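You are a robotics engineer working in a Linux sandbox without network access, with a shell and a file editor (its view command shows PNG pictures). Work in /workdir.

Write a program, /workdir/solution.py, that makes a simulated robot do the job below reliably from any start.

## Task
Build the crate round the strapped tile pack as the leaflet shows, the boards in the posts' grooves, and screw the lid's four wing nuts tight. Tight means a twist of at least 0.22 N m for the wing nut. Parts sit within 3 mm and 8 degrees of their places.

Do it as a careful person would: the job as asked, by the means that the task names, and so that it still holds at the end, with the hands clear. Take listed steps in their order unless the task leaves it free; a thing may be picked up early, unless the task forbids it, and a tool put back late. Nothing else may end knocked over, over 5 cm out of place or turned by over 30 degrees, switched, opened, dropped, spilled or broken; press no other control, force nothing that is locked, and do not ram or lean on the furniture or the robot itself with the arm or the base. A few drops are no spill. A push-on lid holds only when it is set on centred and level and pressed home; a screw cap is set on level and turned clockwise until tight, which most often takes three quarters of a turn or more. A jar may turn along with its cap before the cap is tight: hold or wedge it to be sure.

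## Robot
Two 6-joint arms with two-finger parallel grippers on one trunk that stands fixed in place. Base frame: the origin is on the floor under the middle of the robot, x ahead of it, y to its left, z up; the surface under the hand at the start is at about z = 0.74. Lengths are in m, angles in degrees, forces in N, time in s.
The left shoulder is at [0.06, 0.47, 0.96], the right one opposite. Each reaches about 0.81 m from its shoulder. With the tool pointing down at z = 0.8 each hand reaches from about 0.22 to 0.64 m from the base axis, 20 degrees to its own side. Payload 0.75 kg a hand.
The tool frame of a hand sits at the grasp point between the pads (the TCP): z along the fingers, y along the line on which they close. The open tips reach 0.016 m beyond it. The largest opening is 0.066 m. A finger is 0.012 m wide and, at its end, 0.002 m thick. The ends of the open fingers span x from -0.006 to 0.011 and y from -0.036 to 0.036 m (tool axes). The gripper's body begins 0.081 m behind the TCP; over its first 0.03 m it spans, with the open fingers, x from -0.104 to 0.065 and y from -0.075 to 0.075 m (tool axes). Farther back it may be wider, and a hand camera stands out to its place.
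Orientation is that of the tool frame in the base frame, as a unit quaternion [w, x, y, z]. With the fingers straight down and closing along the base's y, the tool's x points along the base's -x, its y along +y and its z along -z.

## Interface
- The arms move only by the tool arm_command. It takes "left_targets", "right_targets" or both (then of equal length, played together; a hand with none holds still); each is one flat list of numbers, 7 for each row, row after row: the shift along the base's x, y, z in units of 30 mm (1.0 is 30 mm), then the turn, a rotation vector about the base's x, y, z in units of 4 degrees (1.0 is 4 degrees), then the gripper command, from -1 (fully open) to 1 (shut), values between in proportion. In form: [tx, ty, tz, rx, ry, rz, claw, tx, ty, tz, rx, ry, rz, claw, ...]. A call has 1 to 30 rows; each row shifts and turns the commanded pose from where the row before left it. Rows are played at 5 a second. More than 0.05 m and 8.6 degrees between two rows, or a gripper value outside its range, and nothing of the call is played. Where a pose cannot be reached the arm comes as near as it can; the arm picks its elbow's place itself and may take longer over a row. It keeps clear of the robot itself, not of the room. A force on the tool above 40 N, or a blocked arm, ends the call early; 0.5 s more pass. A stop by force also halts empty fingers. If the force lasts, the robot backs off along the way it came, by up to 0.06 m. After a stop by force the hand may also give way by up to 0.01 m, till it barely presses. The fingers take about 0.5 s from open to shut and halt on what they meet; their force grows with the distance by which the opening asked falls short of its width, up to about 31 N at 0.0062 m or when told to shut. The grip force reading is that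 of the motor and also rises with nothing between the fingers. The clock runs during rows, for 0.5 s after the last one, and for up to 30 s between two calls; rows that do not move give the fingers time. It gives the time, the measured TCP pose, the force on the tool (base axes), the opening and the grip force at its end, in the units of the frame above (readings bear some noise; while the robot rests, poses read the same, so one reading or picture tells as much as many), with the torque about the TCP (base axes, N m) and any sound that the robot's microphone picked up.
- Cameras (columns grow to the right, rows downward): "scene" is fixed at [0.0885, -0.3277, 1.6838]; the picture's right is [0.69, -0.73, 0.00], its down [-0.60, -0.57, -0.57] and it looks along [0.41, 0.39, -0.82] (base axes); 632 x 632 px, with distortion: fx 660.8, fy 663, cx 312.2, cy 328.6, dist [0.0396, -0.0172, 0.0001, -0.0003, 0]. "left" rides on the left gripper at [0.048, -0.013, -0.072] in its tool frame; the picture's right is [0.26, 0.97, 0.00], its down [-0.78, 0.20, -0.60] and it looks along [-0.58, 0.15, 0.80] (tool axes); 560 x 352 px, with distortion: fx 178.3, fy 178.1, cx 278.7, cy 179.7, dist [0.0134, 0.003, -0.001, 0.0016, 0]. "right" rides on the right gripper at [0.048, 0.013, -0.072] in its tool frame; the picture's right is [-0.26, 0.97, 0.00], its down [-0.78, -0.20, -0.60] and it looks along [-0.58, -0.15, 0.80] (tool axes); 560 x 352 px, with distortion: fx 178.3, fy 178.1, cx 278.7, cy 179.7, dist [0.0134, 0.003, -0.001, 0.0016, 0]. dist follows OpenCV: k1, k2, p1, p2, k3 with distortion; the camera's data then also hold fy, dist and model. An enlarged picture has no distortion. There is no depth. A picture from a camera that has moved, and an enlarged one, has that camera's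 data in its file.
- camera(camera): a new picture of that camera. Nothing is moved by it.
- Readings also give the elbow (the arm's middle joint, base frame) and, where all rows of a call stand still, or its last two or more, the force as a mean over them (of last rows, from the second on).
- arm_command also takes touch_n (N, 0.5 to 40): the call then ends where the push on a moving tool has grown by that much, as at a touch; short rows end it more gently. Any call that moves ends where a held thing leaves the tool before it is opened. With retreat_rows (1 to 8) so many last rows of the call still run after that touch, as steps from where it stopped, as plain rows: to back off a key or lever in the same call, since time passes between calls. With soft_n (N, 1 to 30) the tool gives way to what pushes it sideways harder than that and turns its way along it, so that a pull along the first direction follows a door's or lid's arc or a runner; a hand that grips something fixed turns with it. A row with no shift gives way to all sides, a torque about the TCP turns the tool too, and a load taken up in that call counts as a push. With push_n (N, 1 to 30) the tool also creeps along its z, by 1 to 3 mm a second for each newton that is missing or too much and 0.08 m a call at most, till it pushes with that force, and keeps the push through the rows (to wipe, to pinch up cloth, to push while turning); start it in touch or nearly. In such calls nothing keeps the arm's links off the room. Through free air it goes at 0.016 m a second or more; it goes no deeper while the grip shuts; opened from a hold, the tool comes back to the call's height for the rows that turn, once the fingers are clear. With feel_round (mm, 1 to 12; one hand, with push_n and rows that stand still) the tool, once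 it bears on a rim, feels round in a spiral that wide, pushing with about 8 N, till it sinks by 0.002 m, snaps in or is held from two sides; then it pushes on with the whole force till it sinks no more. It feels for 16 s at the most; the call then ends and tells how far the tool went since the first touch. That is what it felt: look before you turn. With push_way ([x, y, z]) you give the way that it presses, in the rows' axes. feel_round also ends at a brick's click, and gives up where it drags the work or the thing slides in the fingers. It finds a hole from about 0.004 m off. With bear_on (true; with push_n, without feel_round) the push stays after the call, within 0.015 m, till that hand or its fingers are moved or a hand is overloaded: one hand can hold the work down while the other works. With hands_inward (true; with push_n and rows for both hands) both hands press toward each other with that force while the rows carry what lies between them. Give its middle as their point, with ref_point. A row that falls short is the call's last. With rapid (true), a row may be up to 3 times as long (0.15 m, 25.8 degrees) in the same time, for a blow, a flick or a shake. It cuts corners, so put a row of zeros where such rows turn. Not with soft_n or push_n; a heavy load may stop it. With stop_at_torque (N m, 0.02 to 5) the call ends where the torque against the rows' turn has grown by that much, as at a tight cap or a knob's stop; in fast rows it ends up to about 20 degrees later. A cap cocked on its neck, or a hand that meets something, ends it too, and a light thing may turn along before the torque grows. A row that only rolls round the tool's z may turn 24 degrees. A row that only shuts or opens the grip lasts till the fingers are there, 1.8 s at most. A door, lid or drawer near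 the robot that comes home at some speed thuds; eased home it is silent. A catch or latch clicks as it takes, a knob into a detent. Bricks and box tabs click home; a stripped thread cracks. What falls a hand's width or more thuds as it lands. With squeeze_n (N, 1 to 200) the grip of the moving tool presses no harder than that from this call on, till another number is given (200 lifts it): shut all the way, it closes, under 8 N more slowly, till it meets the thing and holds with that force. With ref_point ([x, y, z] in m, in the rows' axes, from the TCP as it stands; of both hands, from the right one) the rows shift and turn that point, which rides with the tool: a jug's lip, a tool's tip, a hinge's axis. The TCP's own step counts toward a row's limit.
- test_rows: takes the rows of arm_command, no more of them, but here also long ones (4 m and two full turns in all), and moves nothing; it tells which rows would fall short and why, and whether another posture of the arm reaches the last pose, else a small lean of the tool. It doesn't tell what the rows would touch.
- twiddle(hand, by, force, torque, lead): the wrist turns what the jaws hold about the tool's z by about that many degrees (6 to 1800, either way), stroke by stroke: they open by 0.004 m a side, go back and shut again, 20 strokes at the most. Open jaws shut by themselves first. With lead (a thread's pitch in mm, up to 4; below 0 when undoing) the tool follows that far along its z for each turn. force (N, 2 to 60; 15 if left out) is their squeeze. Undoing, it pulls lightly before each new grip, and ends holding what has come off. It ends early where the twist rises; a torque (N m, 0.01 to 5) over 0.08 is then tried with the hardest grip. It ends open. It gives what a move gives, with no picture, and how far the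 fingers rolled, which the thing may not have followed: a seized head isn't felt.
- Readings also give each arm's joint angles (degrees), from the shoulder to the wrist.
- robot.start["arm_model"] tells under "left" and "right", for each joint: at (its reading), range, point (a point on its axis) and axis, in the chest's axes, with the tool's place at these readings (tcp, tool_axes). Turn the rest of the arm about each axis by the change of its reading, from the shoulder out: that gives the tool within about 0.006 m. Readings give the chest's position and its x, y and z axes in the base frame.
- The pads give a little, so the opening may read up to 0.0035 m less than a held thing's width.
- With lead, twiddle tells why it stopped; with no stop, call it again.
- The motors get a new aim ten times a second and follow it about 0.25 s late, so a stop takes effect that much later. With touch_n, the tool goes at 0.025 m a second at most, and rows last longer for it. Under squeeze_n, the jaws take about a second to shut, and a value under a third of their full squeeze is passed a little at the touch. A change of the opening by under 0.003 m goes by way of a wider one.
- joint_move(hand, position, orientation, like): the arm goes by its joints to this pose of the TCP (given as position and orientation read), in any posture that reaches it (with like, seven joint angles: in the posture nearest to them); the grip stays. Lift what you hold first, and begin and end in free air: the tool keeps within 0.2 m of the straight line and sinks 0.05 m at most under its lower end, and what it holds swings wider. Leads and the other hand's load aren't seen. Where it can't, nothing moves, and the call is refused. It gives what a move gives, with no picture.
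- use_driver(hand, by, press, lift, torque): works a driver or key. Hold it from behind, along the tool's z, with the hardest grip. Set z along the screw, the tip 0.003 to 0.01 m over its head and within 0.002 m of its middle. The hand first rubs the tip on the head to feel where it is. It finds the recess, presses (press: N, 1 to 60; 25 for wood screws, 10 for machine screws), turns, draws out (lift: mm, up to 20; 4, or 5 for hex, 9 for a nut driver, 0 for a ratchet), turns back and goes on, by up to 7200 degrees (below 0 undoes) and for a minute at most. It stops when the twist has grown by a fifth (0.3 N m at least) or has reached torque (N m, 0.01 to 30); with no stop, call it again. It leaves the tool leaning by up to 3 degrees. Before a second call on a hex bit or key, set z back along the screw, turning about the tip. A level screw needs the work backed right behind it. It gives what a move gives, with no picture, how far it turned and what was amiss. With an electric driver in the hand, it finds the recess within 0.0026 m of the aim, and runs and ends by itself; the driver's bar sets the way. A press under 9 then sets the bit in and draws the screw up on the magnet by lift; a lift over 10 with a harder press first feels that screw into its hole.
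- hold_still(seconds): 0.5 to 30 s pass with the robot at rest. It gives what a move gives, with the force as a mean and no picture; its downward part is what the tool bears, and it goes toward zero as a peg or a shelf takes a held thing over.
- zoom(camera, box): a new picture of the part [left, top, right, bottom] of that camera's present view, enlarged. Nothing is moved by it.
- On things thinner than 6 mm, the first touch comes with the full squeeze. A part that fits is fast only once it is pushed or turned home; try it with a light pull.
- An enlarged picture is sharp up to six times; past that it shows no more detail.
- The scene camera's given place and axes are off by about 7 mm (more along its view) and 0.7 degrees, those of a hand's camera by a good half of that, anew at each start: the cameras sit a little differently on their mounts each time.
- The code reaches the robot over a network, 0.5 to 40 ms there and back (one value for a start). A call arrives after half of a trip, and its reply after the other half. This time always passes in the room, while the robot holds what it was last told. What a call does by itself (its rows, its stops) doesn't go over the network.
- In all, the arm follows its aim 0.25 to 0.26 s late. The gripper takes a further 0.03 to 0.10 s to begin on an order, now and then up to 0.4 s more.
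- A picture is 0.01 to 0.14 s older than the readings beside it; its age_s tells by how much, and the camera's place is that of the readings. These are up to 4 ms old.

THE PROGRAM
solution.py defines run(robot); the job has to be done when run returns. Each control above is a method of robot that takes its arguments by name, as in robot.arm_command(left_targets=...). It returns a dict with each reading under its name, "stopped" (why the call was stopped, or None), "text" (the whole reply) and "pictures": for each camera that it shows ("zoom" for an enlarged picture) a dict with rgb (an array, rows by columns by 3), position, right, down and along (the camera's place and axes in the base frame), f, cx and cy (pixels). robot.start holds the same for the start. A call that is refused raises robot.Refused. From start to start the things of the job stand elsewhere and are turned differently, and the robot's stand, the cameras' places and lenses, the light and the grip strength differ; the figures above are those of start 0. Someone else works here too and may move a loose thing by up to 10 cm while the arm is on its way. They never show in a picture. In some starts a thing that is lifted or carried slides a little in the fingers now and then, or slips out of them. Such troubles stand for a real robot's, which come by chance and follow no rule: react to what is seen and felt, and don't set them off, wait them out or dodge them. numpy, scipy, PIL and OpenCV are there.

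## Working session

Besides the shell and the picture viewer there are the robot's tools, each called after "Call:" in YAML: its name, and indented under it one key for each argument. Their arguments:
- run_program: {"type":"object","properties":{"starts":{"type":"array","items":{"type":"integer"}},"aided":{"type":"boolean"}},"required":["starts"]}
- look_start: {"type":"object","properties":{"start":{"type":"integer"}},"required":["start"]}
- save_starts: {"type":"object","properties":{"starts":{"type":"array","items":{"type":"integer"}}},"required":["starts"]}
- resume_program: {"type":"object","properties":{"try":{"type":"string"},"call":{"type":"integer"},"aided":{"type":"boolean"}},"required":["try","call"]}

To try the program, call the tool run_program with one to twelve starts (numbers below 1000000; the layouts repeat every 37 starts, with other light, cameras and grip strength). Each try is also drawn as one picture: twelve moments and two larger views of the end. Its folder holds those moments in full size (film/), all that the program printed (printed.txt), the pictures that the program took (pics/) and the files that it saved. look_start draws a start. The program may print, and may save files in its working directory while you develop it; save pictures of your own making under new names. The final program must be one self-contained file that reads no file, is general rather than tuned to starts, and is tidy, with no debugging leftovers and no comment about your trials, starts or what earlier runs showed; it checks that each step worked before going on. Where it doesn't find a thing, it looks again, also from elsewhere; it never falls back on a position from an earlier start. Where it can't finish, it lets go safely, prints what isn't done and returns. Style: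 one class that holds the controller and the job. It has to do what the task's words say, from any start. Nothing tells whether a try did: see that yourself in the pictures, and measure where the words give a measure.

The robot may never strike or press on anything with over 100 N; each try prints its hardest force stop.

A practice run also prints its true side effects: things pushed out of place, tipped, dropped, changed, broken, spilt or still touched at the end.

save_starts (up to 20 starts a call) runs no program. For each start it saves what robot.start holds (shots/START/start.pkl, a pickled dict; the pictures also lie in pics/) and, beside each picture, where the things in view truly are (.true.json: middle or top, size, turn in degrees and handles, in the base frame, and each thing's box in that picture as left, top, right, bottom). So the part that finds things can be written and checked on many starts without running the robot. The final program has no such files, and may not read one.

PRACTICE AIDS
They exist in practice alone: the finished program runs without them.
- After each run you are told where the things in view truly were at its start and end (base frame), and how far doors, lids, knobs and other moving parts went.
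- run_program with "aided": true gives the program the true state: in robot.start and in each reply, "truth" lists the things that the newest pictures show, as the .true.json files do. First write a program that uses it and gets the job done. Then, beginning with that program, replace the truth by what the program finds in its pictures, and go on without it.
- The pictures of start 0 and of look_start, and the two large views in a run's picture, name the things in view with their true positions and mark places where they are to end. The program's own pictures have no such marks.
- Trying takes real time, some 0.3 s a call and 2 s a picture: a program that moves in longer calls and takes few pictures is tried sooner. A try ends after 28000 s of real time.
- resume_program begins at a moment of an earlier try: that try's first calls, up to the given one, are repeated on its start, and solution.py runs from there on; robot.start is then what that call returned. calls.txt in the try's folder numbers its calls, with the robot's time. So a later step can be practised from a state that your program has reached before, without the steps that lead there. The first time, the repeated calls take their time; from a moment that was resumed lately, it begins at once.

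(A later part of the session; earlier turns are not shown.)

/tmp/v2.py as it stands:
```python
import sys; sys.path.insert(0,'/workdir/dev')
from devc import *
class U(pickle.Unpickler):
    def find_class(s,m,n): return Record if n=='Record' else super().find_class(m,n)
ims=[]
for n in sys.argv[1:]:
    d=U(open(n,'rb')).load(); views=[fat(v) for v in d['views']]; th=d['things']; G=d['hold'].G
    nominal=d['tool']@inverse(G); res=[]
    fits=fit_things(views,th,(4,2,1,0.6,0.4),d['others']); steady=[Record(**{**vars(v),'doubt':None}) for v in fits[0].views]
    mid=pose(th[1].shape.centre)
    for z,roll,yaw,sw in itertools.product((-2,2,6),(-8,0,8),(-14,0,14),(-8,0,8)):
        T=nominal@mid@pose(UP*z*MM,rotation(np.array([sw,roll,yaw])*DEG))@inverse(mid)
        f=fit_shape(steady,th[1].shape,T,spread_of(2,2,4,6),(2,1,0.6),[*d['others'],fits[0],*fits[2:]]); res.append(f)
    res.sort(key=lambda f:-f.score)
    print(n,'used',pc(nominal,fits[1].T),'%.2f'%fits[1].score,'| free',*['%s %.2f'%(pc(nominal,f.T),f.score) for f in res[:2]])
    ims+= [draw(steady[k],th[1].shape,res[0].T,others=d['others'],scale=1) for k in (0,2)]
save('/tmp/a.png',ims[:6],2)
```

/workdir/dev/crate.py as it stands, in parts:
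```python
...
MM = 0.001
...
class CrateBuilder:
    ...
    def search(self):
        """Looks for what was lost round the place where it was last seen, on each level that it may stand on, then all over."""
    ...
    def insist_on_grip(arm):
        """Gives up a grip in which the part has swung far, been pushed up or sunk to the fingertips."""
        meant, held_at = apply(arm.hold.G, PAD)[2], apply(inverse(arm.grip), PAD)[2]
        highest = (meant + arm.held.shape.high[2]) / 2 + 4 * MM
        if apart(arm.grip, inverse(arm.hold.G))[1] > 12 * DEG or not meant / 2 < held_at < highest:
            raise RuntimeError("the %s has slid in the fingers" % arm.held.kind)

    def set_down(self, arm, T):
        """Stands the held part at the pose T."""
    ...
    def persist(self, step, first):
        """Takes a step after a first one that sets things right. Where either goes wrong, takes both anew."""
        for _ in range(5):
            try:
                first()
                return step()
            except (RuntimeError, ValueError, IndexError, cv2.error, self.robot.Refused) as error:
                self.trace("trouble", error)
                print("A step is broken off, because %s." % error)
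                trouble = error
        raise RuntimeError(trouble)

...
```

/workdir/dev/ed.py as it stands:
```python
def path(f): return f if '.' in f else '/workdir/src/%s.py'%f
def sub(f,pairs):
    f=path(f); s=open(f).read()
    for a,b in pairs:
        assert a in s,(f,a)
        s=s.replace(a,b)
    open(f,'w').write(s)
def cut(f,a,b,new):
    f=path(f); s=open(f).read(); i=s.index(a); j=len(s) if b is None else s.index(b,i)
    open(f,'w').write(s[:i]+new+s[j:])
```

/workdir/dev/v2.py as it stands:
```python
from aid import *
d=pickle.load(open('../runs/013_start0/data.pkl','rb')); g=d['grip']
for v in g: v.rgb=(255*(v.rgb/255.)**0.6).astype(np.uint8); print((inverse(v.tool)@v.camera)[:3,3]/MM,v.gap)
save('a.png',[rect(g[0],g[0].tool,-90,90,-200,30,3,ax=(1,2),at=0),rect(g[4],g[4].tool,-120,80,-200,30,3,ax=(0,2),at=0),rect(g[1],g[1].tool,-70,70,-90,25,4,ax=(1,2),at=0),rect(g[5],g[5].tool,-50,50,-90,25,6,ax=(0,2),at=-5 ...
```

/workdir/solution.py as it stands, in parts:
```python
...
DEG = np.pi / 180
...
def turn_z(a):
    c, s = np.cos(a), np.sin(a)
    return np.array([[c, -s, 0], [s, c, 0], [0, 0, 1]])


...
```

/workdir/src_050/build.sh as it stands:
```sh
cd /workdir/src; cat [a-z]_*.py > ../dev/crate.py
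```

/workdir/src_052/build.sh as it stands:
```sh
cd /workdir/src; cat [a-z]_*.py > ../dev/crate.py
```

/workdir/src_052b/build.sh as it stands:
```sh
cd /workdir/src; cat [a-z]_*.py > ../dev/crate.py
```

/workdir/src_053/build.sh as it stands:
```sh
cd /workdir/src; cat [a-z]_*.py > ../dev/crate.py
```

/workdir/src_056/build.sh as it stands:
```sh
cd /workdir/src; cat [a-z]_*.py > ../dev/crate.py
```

View /tmp/a.png

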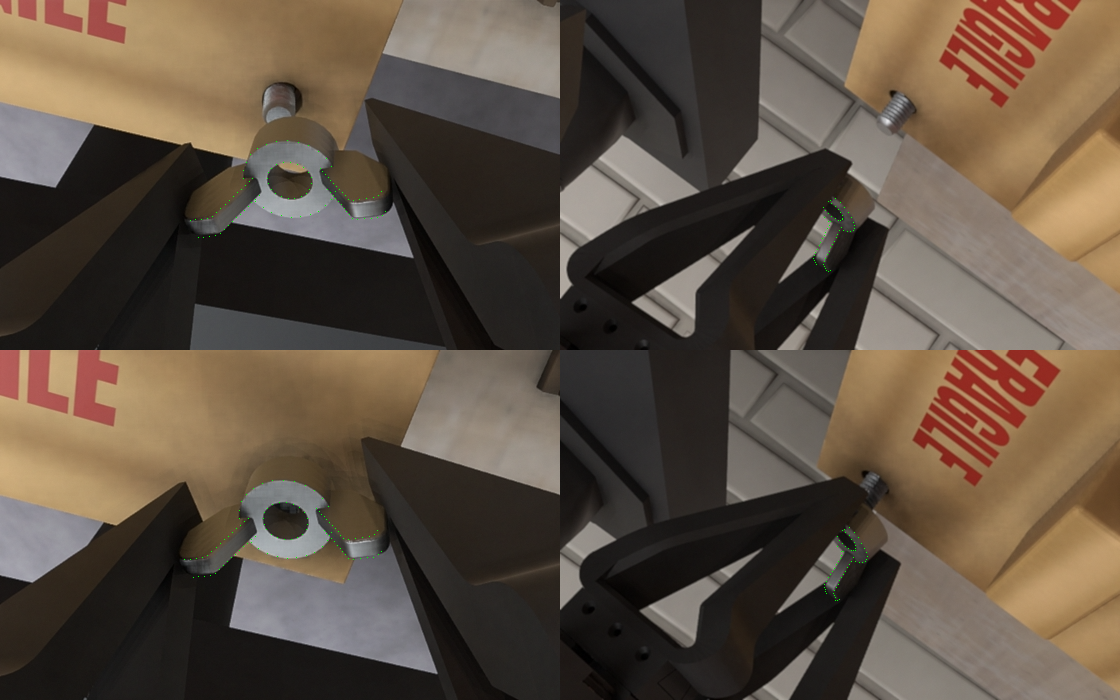

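```bash
cd /workdir/runs; cat > /tmp/s.py <<'E'
import re,glob,numpy as np,collections
D=collections.defaultdict(list)
for f in sorted(glob.glob('/workdir/runs/05[0237]_start*/log.txt')):
    L=open(f).read().split('\n'); k='base'
    for i,l in enumerate(L):
        m=re.search(r'(PLAN|RELAY) (.*?) (left|right)',l)
        if m: k=m.group(2)
        if 'STATION' in l: k='base'
        if ' shut ' in l and ' shut ' not in L[i+1]:
            g=float(l.split()[-1]); D[k+(' side' if k=='nut' and g<15 else '')].append(g)
for k,v in D.items(): print(k,len(v),np.sort(v)[:7],np.median(v),np.sort(v)[-3:])
E
python3 /tmp/s.py; for a in "233 1350 1376" "233 1420 1436" "247 1420 1437" "234 1090 1106" "239 1040 1062"; do set -- $a; echo "== $1"; awk -v a=$2 -v b=$3 '$1>=a && $1<=b' 057_start$1/log.txt | grep -v "  over" | cut -c1-118 | sed 's/measure [^|]*|/m/'; done
```

```text
pack 50 [23.5 23.5 23.5 23.6 23.6 23.6 23.6] 23.7 [24. 24. 24.]
post 284 [6.8 7.  7.  7.1 7.1 7.1 7.1] 29.0 [29.5 29.5 29.6]
short board 261 [6.4 6.5 6.5 6.5 6.6 6.6 6.6] 6.9 [7.5 7.6 7.6]
long board 197 [6.5 6.6 6.6 6.6 6.6 6.6 6.6] 6.9 [7.4 7.6 7.6]
lid 50 [21.1 21.1 21.1 21.1 21.1 21.1 21.1] 21.3 [21.6 21.6 21.8]
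nut 269 [35.  35.3 35.4 35.4 35.6 35.9 36.5] 36.9 [37.3 37.3 37.3]
nut side 34 [2.5 2.5 2.5 2.6 2.6 2.7 2.7] 3.0 [7.4 7.4 7.5]
base 22 [6.9 7.  7.  7.  7.  7.1 7.2] 7.25 [7.4 7.5 7.6]
== 233
1350 1900s m [ 0.1 -0.1 -0.3][0.2 0.1 0.1] 0.57/440 | [ 0.5 -0.1  0.2][-
1350 1900s align [[ 0.3 -1.9  5.5]]
1357 1911s grip left [0.1 0.  0.3][-0.2  0.1  0.1] 0.56/0.47/115
1360 1911s m [ 0.2 -0.1 -0.3][0.2 0.1 0.1] 0.57/442 | [ 0.4 -0.1  0.1][-
1360 1911s align [[0.1 0.8 5.5]]
1362 1913s grip left [ 0.1 -2.2  1.3][-11.   0.   0.] 0.56/0.31/116
1365 1913s m [ 0.2 -0.  -0.3][0.3 0.1 0.1] 0.58/448 | [ 0.5 -0.1  0.2][-0.1 
1365 1913s align [[-0.6  1.   0.7]]
1372 1923s grip left [0.1 0.1 0.8][-0.4  0.   0. ] 0.57/0.39/116
1375 1923s m [ 0.2 -0.3 -1.1][-0.1  0.1  0.1] 0.57/444 | [ 0.1 -0.1 -0. 
1375 1923s align [[ 0.3 -1.6  5.1]]
1375 1923s TROUBLE the nut has slid in the fingers ['<lambda>', 'fill_seat', 'enter', 'insist_on_grip']
== 233
1420 1992s grip left [-0.1 -0.1 -0. ][-0. -0.  0.] 0.59/0.51/115
1423 1992s m [-0.1  0.2 -0.6][-0.2 -0.1  0.1] 0.58/438 | [0.2 0.1 0.1][-
1423 1992s align [[-0.4 -0.1 15.8]]
1426 1996s grip left [-0.1 -0.3  0.6][ 0.1 -0.   0. ] 0.60/0.53/115
1429 1996s m [-0.1  0.2 -0.4][ 0.1 -0.1  0.1] 0.59/438 | [ 0.6 -0.1  0.2
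1429 1996s align [[-0.2  0.2  6.7]]
1431 1998s grip left [-0.1  2.9  1.5][12.8  0.  -0.1] 0.59/0.34/116
1434 1998s m [-0.2  0.1 -0.7][-0.1  0.1 -0.1] 0.58/444 | [ 0.4 -0.1  0.1][-0
1434 1998s align [[ 1.3 -0.6  0.7]]
1435 2000s TROUBLE the nut has slid in the fingers ['<lambda>', 'fill_seat', 'enter', 'insist_on_grip']
== 247
1420 2030s m [-0.4  0.3 -0.7][-0.2 -0.   0.1] 0.55/450 | [-0. -0. -0.][ 
1420 2030s align [[-0.5  1.2  5.8]]
1427 2041s grip left [-0.4 -0.4  0.8][ 0.  -0.   0.1] 0.58/0.46/115
1430 2041s m [-0.4  0.4 -0.7][ 0.  -0.   0.1] 0.56/450 | [ 0. -0.  0.][-
1430 2041s align [[ 0.6 -0.2  5.4]]
1432 2043s grip left [-0.5  2.6  1.3][12.6  0.  -0. ] 0.55/0.28/116
1435 2043s m [-0.5  0.1 -0.6][-0.5  0.   0. ] 0.53/452 | [ 0. -0. -0.][ 0
1435 2043s align [[-0.  -1.   0.2]]
1436 2045s TROUBLE the nut has slid in the fingers ['<lambda>', 'fill_seat', 'enter', 'insist_on_grip']
== 234
1093 1554s refit nut [0.1 0.  0. ][-0.1 -0.2 -0.2] 0.56/0.50/141
1094 1556s grasp [-0.3  0.2 -0.5]
1095 1556s shut 36.8
1097 1558s grip left [-0.1  0.4  0.3][ 1. -0. -0.] 0.54/0.44/115
1102 1577s grip left [ 0.1 -0.3 -9.3][-0.8 -0.   0. ] 0.52/0.46/118
1105 1577s m [ 0.2  0.1 -0.3][-0.3  0.   0. ] 0.55/458 | [ 0.1 -0.1  0.1
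1105 1577s align [[ 0.2 -1.3  6.7]]
1105 1577s TROUBLE the nut has slid in the fingers ['<lambda>', 'fill_seat', 'enter', 'insist_on_grip']
== 239
1041 1445s refit nut [0.7 0.4 0.6][ 0.1  0.  -1.2] 0.56/0.48/142
1045 1450s refit nut [-0.1  0.  -0. ][ 0.1  0.1 -0. ] 0.56/0.50/141
1046 1452s grasp [ 0.1  0.2 -1.1]
1047 1454s shut 37.
1049 1456s grip left [ 0.2 -0.   1. ][-0.  0.  0.] 0.56/0.49/115
1051 1462s stopped stopped in row 10 (left hand): the held thing left the tool; the commanded pose is now the measured
1051 1462s TROUBLE the nut has slipped out of the fingers ['<lambda>', 'fill_seat', 'approach', 'attend', 'travel', 'l
1060 1475s stock nut [306.  -17.1 -84.1] wide 0.51/0.42 close 0.50/0.47 n 0.95
1060 1475s PLAN nut left tilt 0 [-75. -55. 140.] from [306.  -17.2] short 0 cost 0.9
```

```bash
cd /workdir/runs; cat > /tmp/s.py <<'E'
import re,glob,numpy as np,collections
D=collections.defaultdict(list)
for f in sorted(glob.glob('/workdir/runs/05[0237]_start*/log.txt')):
    L=open(f).read().split('\n'); k=None; last=None
    for i,l in enumerate(L):
        m=re.search(r'(PLAN|RELAY) (.*?) (left|right)',l)
        if m: k=m.group(2); done=False
        if ' measure ' in l: last=float(re.search(r'\] (\d\.\d+)/',l.split('|')[1]).group(1))
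        if k and not done and (' stroke ' in l or ' down ' in l): D[k].append(last); done=True
for k,v in D.items(): print(k,len(v),np.sort(v)[:8],np.median(v))
E
python3 /tmp/s.py; awk '$1>=1215 && $1<=1262' 057_start223/log.txt | grep -v "  over" | cut -c1-200
```

```text
pack 46 [0.54 0.55 0.56 0.58 0.58 0.58 0.59 0.59] 0.64
post 184 [0.55 0.57 0.58 0.58 0.59 0.59 0.6  0.6 ] 0.69
short board 181 [0.34 0.36 0.38 0.38 0.39 0.39 0.39 0.39] 0.47
long board 184 [0.19 0.4  0.41 0.42 0.42 0.44 0.45 0.45] 0.53
lid 44 [0.65 0.65 0.69 0.69 0.69 0.7  0.7  0.71] 0.745
nut 174 [0.32 0.37 0.4  0.4  0.4  0.41 0.41 0.41] 0.51
1217 1769s grip left [ 0.2 -0.1  0.2][-0.2  0.   0.1] 0.54/0.39/115
1220 1769s measure [-0.2  0.6  0.3][-0. -0.  0.] 0.61/110 | [ 0.3 -0.3 -0.7][-0.   0.   0.1] 0.56/436 | [ 0.  -0.1  0.2][-0.1 -0.  -0. ] 0.60/995 cam [0. 0. 0.][0. 0. 0.]
1220 1769s align [[-0.9 -1.7 17.9]]
1228 1782s grip left [0.3 0.3 0.6][-0.1  0.   0.1] 0.57/0.45/115
1231 1782s measure [-0.2  0.7  0.1][-0.  0. -0.] 0.37/54 | [ 0.3 -0.4 -0.8][0.1 0.  0.1] 0.57/438 | [ 0.  -0.1  0.2][-0.2 -0.2 -0. ] 0.59/873 cam [0. 0. 0.][0. 0. 0.]
1231 1782s align [[-0.6  0.   5.1]]
1233 1784s grip left [0.2 0.1 0.6][-0.8  0.   0.1] 0.54/0.45/115
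1236 1784s measure [ 0.4 -0.2  0. ][-0. -0.  0.] 0.15/8 | [0.3 0.1 0.1][-0.2  0.1  0.1] 0.55/438 | [ 1.1 -1.4  0.9][ 0.2  0.3 -0.9] 0.44/792 cam [0. 0. 0.][0. 0. 0.]
1236 1784s TROUBLE the crate is not where it was ['<lambda>', 'fill_seat', 'enter', 'errors_at_mouth', 'measure', 'lose']
1241 1800s refit base [-0.4  1.3  0.3][ 0.4  0.  -0.6] 0.47/0.44/1638
1244 1812s grip left [ 0.2  0.  -0. ][0.3 0.1 0.1] 0.47/0.25/115
1251 1821s refit nut [ 0.1 -0.5  1.5][-0.2  0.3 -1.3] 0.52/0.46/143
1251 1821s PLAN nut left tilt 0 [-75. -55. 140.] from [301.2 325.2] short 0 cost 1.9
1255 1831s refit nut [-0.7 -0.4  0.7][ 0.  -0.1  2. ] 0.42/0.32/143
1259 1836s refit nut [ 0.3 -0.1  0.1][ 0.1 -0.1  0. ] 0.37/0.34/142
1260 1838s grasp [-0.8 -0.2 -0.2]
1261 1839s shut 36.6
```

```bash
cd /workdir/dev; python3 - <<'E'
from ed import *
sub('g_handle',[('''        """Gives up a grip in which the part has swung far, been pushed up or sunk to the fingertips."""
''','''        """Gives up a grip in which the part has swung far, been pushed up or sunk to the fingertips.

        A nut that is held by its wing tips is cocked where the opening is less than the pads' give explains.
        """
        if arm.held.kind == "nut" and 0.03 < arm.gap < arm.hold.width - 1.9 * MM:
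            raise RuntimeError("the nut is cocked between the fingers")
''')])
sub('h_job',[('for _ in range(5):\n            try:\n                first()','for _ in range(7):\n            try:\n                first()')])
E
sh /workdir/src/build.sh; cat final.py; python3 final.py /tmp/final.py; wc /tmp/final.py; awk 'length>140' /tmp/final.py | wc -l; grep -n "trace\|print(" /tmp/final.py; sed -n 1,60p /tmp/final.py
```

```text
"""final.py: solution.py = crate.py without tracing; lists unused names"""
import re,ast,subprocess,collections,sys
subprocess.run(['sh','/workdir/src/build.sh'])
s=open('/workdir/dev/crate.py').read()
s=s.replace('\n    def trace(self, *what):\n        pass\n','')
s=''.join(l for l in s.splitlines(True) if 'self.trace(' not in l)
s=s.replace('Record(rgb=picture["rgb"], lab=lab,','Record(lab=lab,')
out=sys.argv[1] if len(sys.argv)>1 else '/workdir/solution.py'
open(out,'w').write(s)
tree=ast.parse(s); words=collections.Counter(re.findall(r'[A-Za-z_]\w*',s))
loads=collections.Counter([n.id for n in ast.walk(tree) if isinstance(n,ast.Name) and isinstance(n.ctx,ast.Load)]+[n.attr for n in ast.walk(tree) if isinstance(n,ast.Attribute) and isinstance(n.ctx,ast.Load)])
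for n in ast.walk(tree):
    if isinstance(n,(ast.FunctionDef,ast.ClassDef)) and not loads[n.name] and n.name not in('run','__init__'): print('unused def',n.name)
    if isinstance(n,ast.Attribute) and isinstance(n.ctx,ast.Store) and not loads[n.attr]: print('unused attr',n.attr,n.lineno)
    if isinstance(n,ast.Call) and getattr(n.func,'id','')=='Record':
        for k in n.keywords:
            if k.arg and not any(isinstance(m,ast.Attribute) and m.attr==k.arg and isinstance(m.ctx,ast.Load) for m in ast.walk(tree)): print('unused field',k.arg,n.lineno)
    if isinstance(n,ast.FunctionDef):
        L={m.id for m in ast.walk(n) if isinstance(m,ast.Name) and isinstance(m.ctx,ast.Load)}
        for v in {m.id for m in ast.walk(n) if isinstance(m,ast.Name) and isinstance(m.ctx,ast.Store)}|{a.arg for a in n.args.args}:
            if v not in L and v not in('_','self'): print('unused local',v,'in',n.name)
for n in tree.body:
    if isinstance(n,ast.Assign):
        for m in ast.walk(n):
            if isinstance(m,ast.Name) and isinstance(m.ctx,ast.Store) and not loads[m.id]: print('unused global',m.id)
print(len(s.splitlines()),'lines; longest',max(map(len,s.splitlines())))
2235 lines; longest 145
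  2235  15684 123131 /tmp/final.py
3
35:    return v if np.linalg.norm(v) < 1e-3 and np.trace(R) > 0 else cv2.Rodrigues(R)[0].ravel()
753:def footprint(shape, spacing=0.016):
1483:        rooms = looked_up(room_map(things, self.front), spread_on_table(places, footprint(part.shape))).min(1)
1701:        others, ground = self.things(part), np.pad(footprint(part.shape, 0.004), ((0, 0), (0, 1)))
2043:        rim = np.array([point for point in footprint(BASE) if (np.abs(point) > BASE.high[:2] - MM).any()])
2197:                print("A step is broken off, because %s." % error)
2221:            print("The crate is built. The wing nuts took twists of %s N m." % twists)
2223:            print("Not done: %s, because %s." % (", ".join(name for name, seats in STEPS if self.free_seats(seats)), error))
2228:            print("The hands are not parked, because %s." % error)
"""Builds the tile crate with two soft arms, guided by the hand cameras."""
import contextlib
import functools
import itertools
from types import SimpleNamespace as Record

import cv2
import numpy as np
from scipy.sparse import coo_matrix, csgraph

MM = 0.001
DEG = np.pi / 180
UP = np.array([0.0, 0.0, 1.0])
TABLE = 0.74
HANDS = ("left", "right")
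WORK_AREA = np.array([[0.15, -0.7], [0.88, 0.78]])

SHOULDER = {"left": np.array([0.06, 0.47, 0.96]), "right": np.array([0.06, -0.47, 0.96])}
JOINT_SIGNS = {"left": np.array([-1, 1, 1, -1, 1, -1]), "right": np.ones(6)}
UPPER_ARM, FOREARM, HAND_LENGTH, ARM_BEND = 0.30585, 0.3, 0.1997, np.arctan2(0.05955, 0.3)
JOINT_LOW = np.array([-150, -95, 28, -120, 15, -166]) * DEG
JOINT_HIGH = np.array([150, 66, 165, 120, 120, 166]) * DEG
BENT = 42 * DEG


# ---------------------------------------------------------------- poses and arm kinematics

def rotation(vector):
    return cv2.Rodrigues(np.asarray(vector, float))[0]


def rotation_vector(R):
    """Rotation vector of R, exact also for very small turns."""
    v = np.array([R[2, 1] - R[1, 2], R[0, 2] - R[2, 0], R[1, 0] - R[0, 1]]) / 2
    return v if np.linalg.norm(v) < 1e-3 and np.trace(R) > 0 else cv2.Rodrigues(R)[0].ravel()


def turn_y(a):
    c, s = np.cos(a), np.sin(a)
    return np.array([[c, 0, s], [0, 1, 0], [-s, 0, c]])


def turn_z(a):
    c, s = np.cos(a), np.sin(a)
    return np.array([[c, -s, 0], [s, c, 0], [0, 0, 1]])


def pose(place=(0, 0, 0), R=None):
    T = np.eye(4)
    T[:3, 3] = place
    if R is not None:
        T[:3, :3] = R
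    return T


def inverse(T):
    return pose(-T[:3, :3].T @ T[:3, 3], T[:3, :3].T)


def apply(T, points):
```

```bash
cd /workdir/dev; awk 'length>140{print FILENAME": "FNR": "$0}' ../src/*.py
```

```text
../src/c_vision.py: 137:         found = np.concatenate([[], *((m.strength * np.exp(-(m.offset - (m.J @ x)[:, None]) ** 2 / (2 * m.blur ** 2))).max(1) for m in own)])
../src/d_room.py: 148: LID_SPOTS = [pose(np.array([x, y, 140]) * MM, turn_z(yaw * DEG)) for x, y in ((0, 45), (0, -45), (66, 0), (-66, 0)) for yaw in range(0, 360, 30)]
../src/g_handle.py: 515:         return fit.score > 0.2 and np.hypot(x * ("board" not in part.kind), y) < 7 * MM and z < (4.5 if part.kind in ("post", "nut") else 8) * MM
```

```bash
cd /workdir/dev; python3 - <<'E'
from ed import *
sub('c_vision',[('''        found = np.concatenate([[], *((m.strength * np.exp(-(m.offset - (m.J @ x)[:, None]) ** 2 / (2 * m.blur ** 2))).max(1) for m in own)])
''','''        weights = (m.strength * np.exp(-(m.offset - (m.J @ x)[:, None]) ** 2 / (2 * m.blur ** 2)) for m in own)
        found = np.concatenate([[], *(weight.max(1) for weight in weights)])
''')])
sub('d_room',[('turn_z(yaw * DEG)) for x, y in ((0, 45), (0, -45), (66, 0), (-66, 0)) for yaw','turn_z(yaw * DEG))\n             for x, y in ((0, 45), (0, -45), (66, 0), (-66, 0)) for yaw')])
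sub('g_handle',[('''        return fit.score > 0.2 and np.hypot(x * ("board" not in part.kind), y) < 7 * MM and z < (4.5 if part.kind in ("post", "nut") else 8) * MM
''','''        aside = abs(y) if "board" in part.kind else np.hypot(x, y)
        return fit.score > 0.2 and aside < 7 * MM and z < (4.5 if part.kind in ("post", "nut") else 8) * MM
''')])
E
python3 final.py; cd /workdir; rm -rf src_058; cp -r src src_058; python3 /tmp/v2.py runs/057_start252/ms/1063.pkl; cd dev; OMP_NUM_THREADS=1 python3 dry3.py 3 90 2>&1 | grep -v "^The crate\|broken off"; grep -n '#' /workdir/solution.py | grep -v -- "-----" ; grep -n "open(\|pickle\|truth\|import " /workdir/solution.py; python3 -c "
import ast;t=ast.parse(open('/workdir/solution.py').read());print([n.name for n in t.body if isinstance(n,ast.ClassDef)])"
```

```text
2238 lines; longest 139
runs/057_start252/ms/1063.pkl used [-0.4  1.4  5.1][ 2.  0. -0.] 0.29 | free [-1.9  0.8  5.4][0.2 7.8 0.3] 0.49 [-2.   0.9  5.4][0.8 7.9 0.3] 0.49
3 n18 minq 42 room 19 10s relays 7
90 n18 minq 41 room 16 11s relays 5
2:import contextlib
3:import functools
4:import itertools
5:from types import SimpleNamespace as Record
7:import cv2
8:import numpy as np
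9:from scipy.sparse import coo_matrix, csgraph
['CrateBuilder']
```

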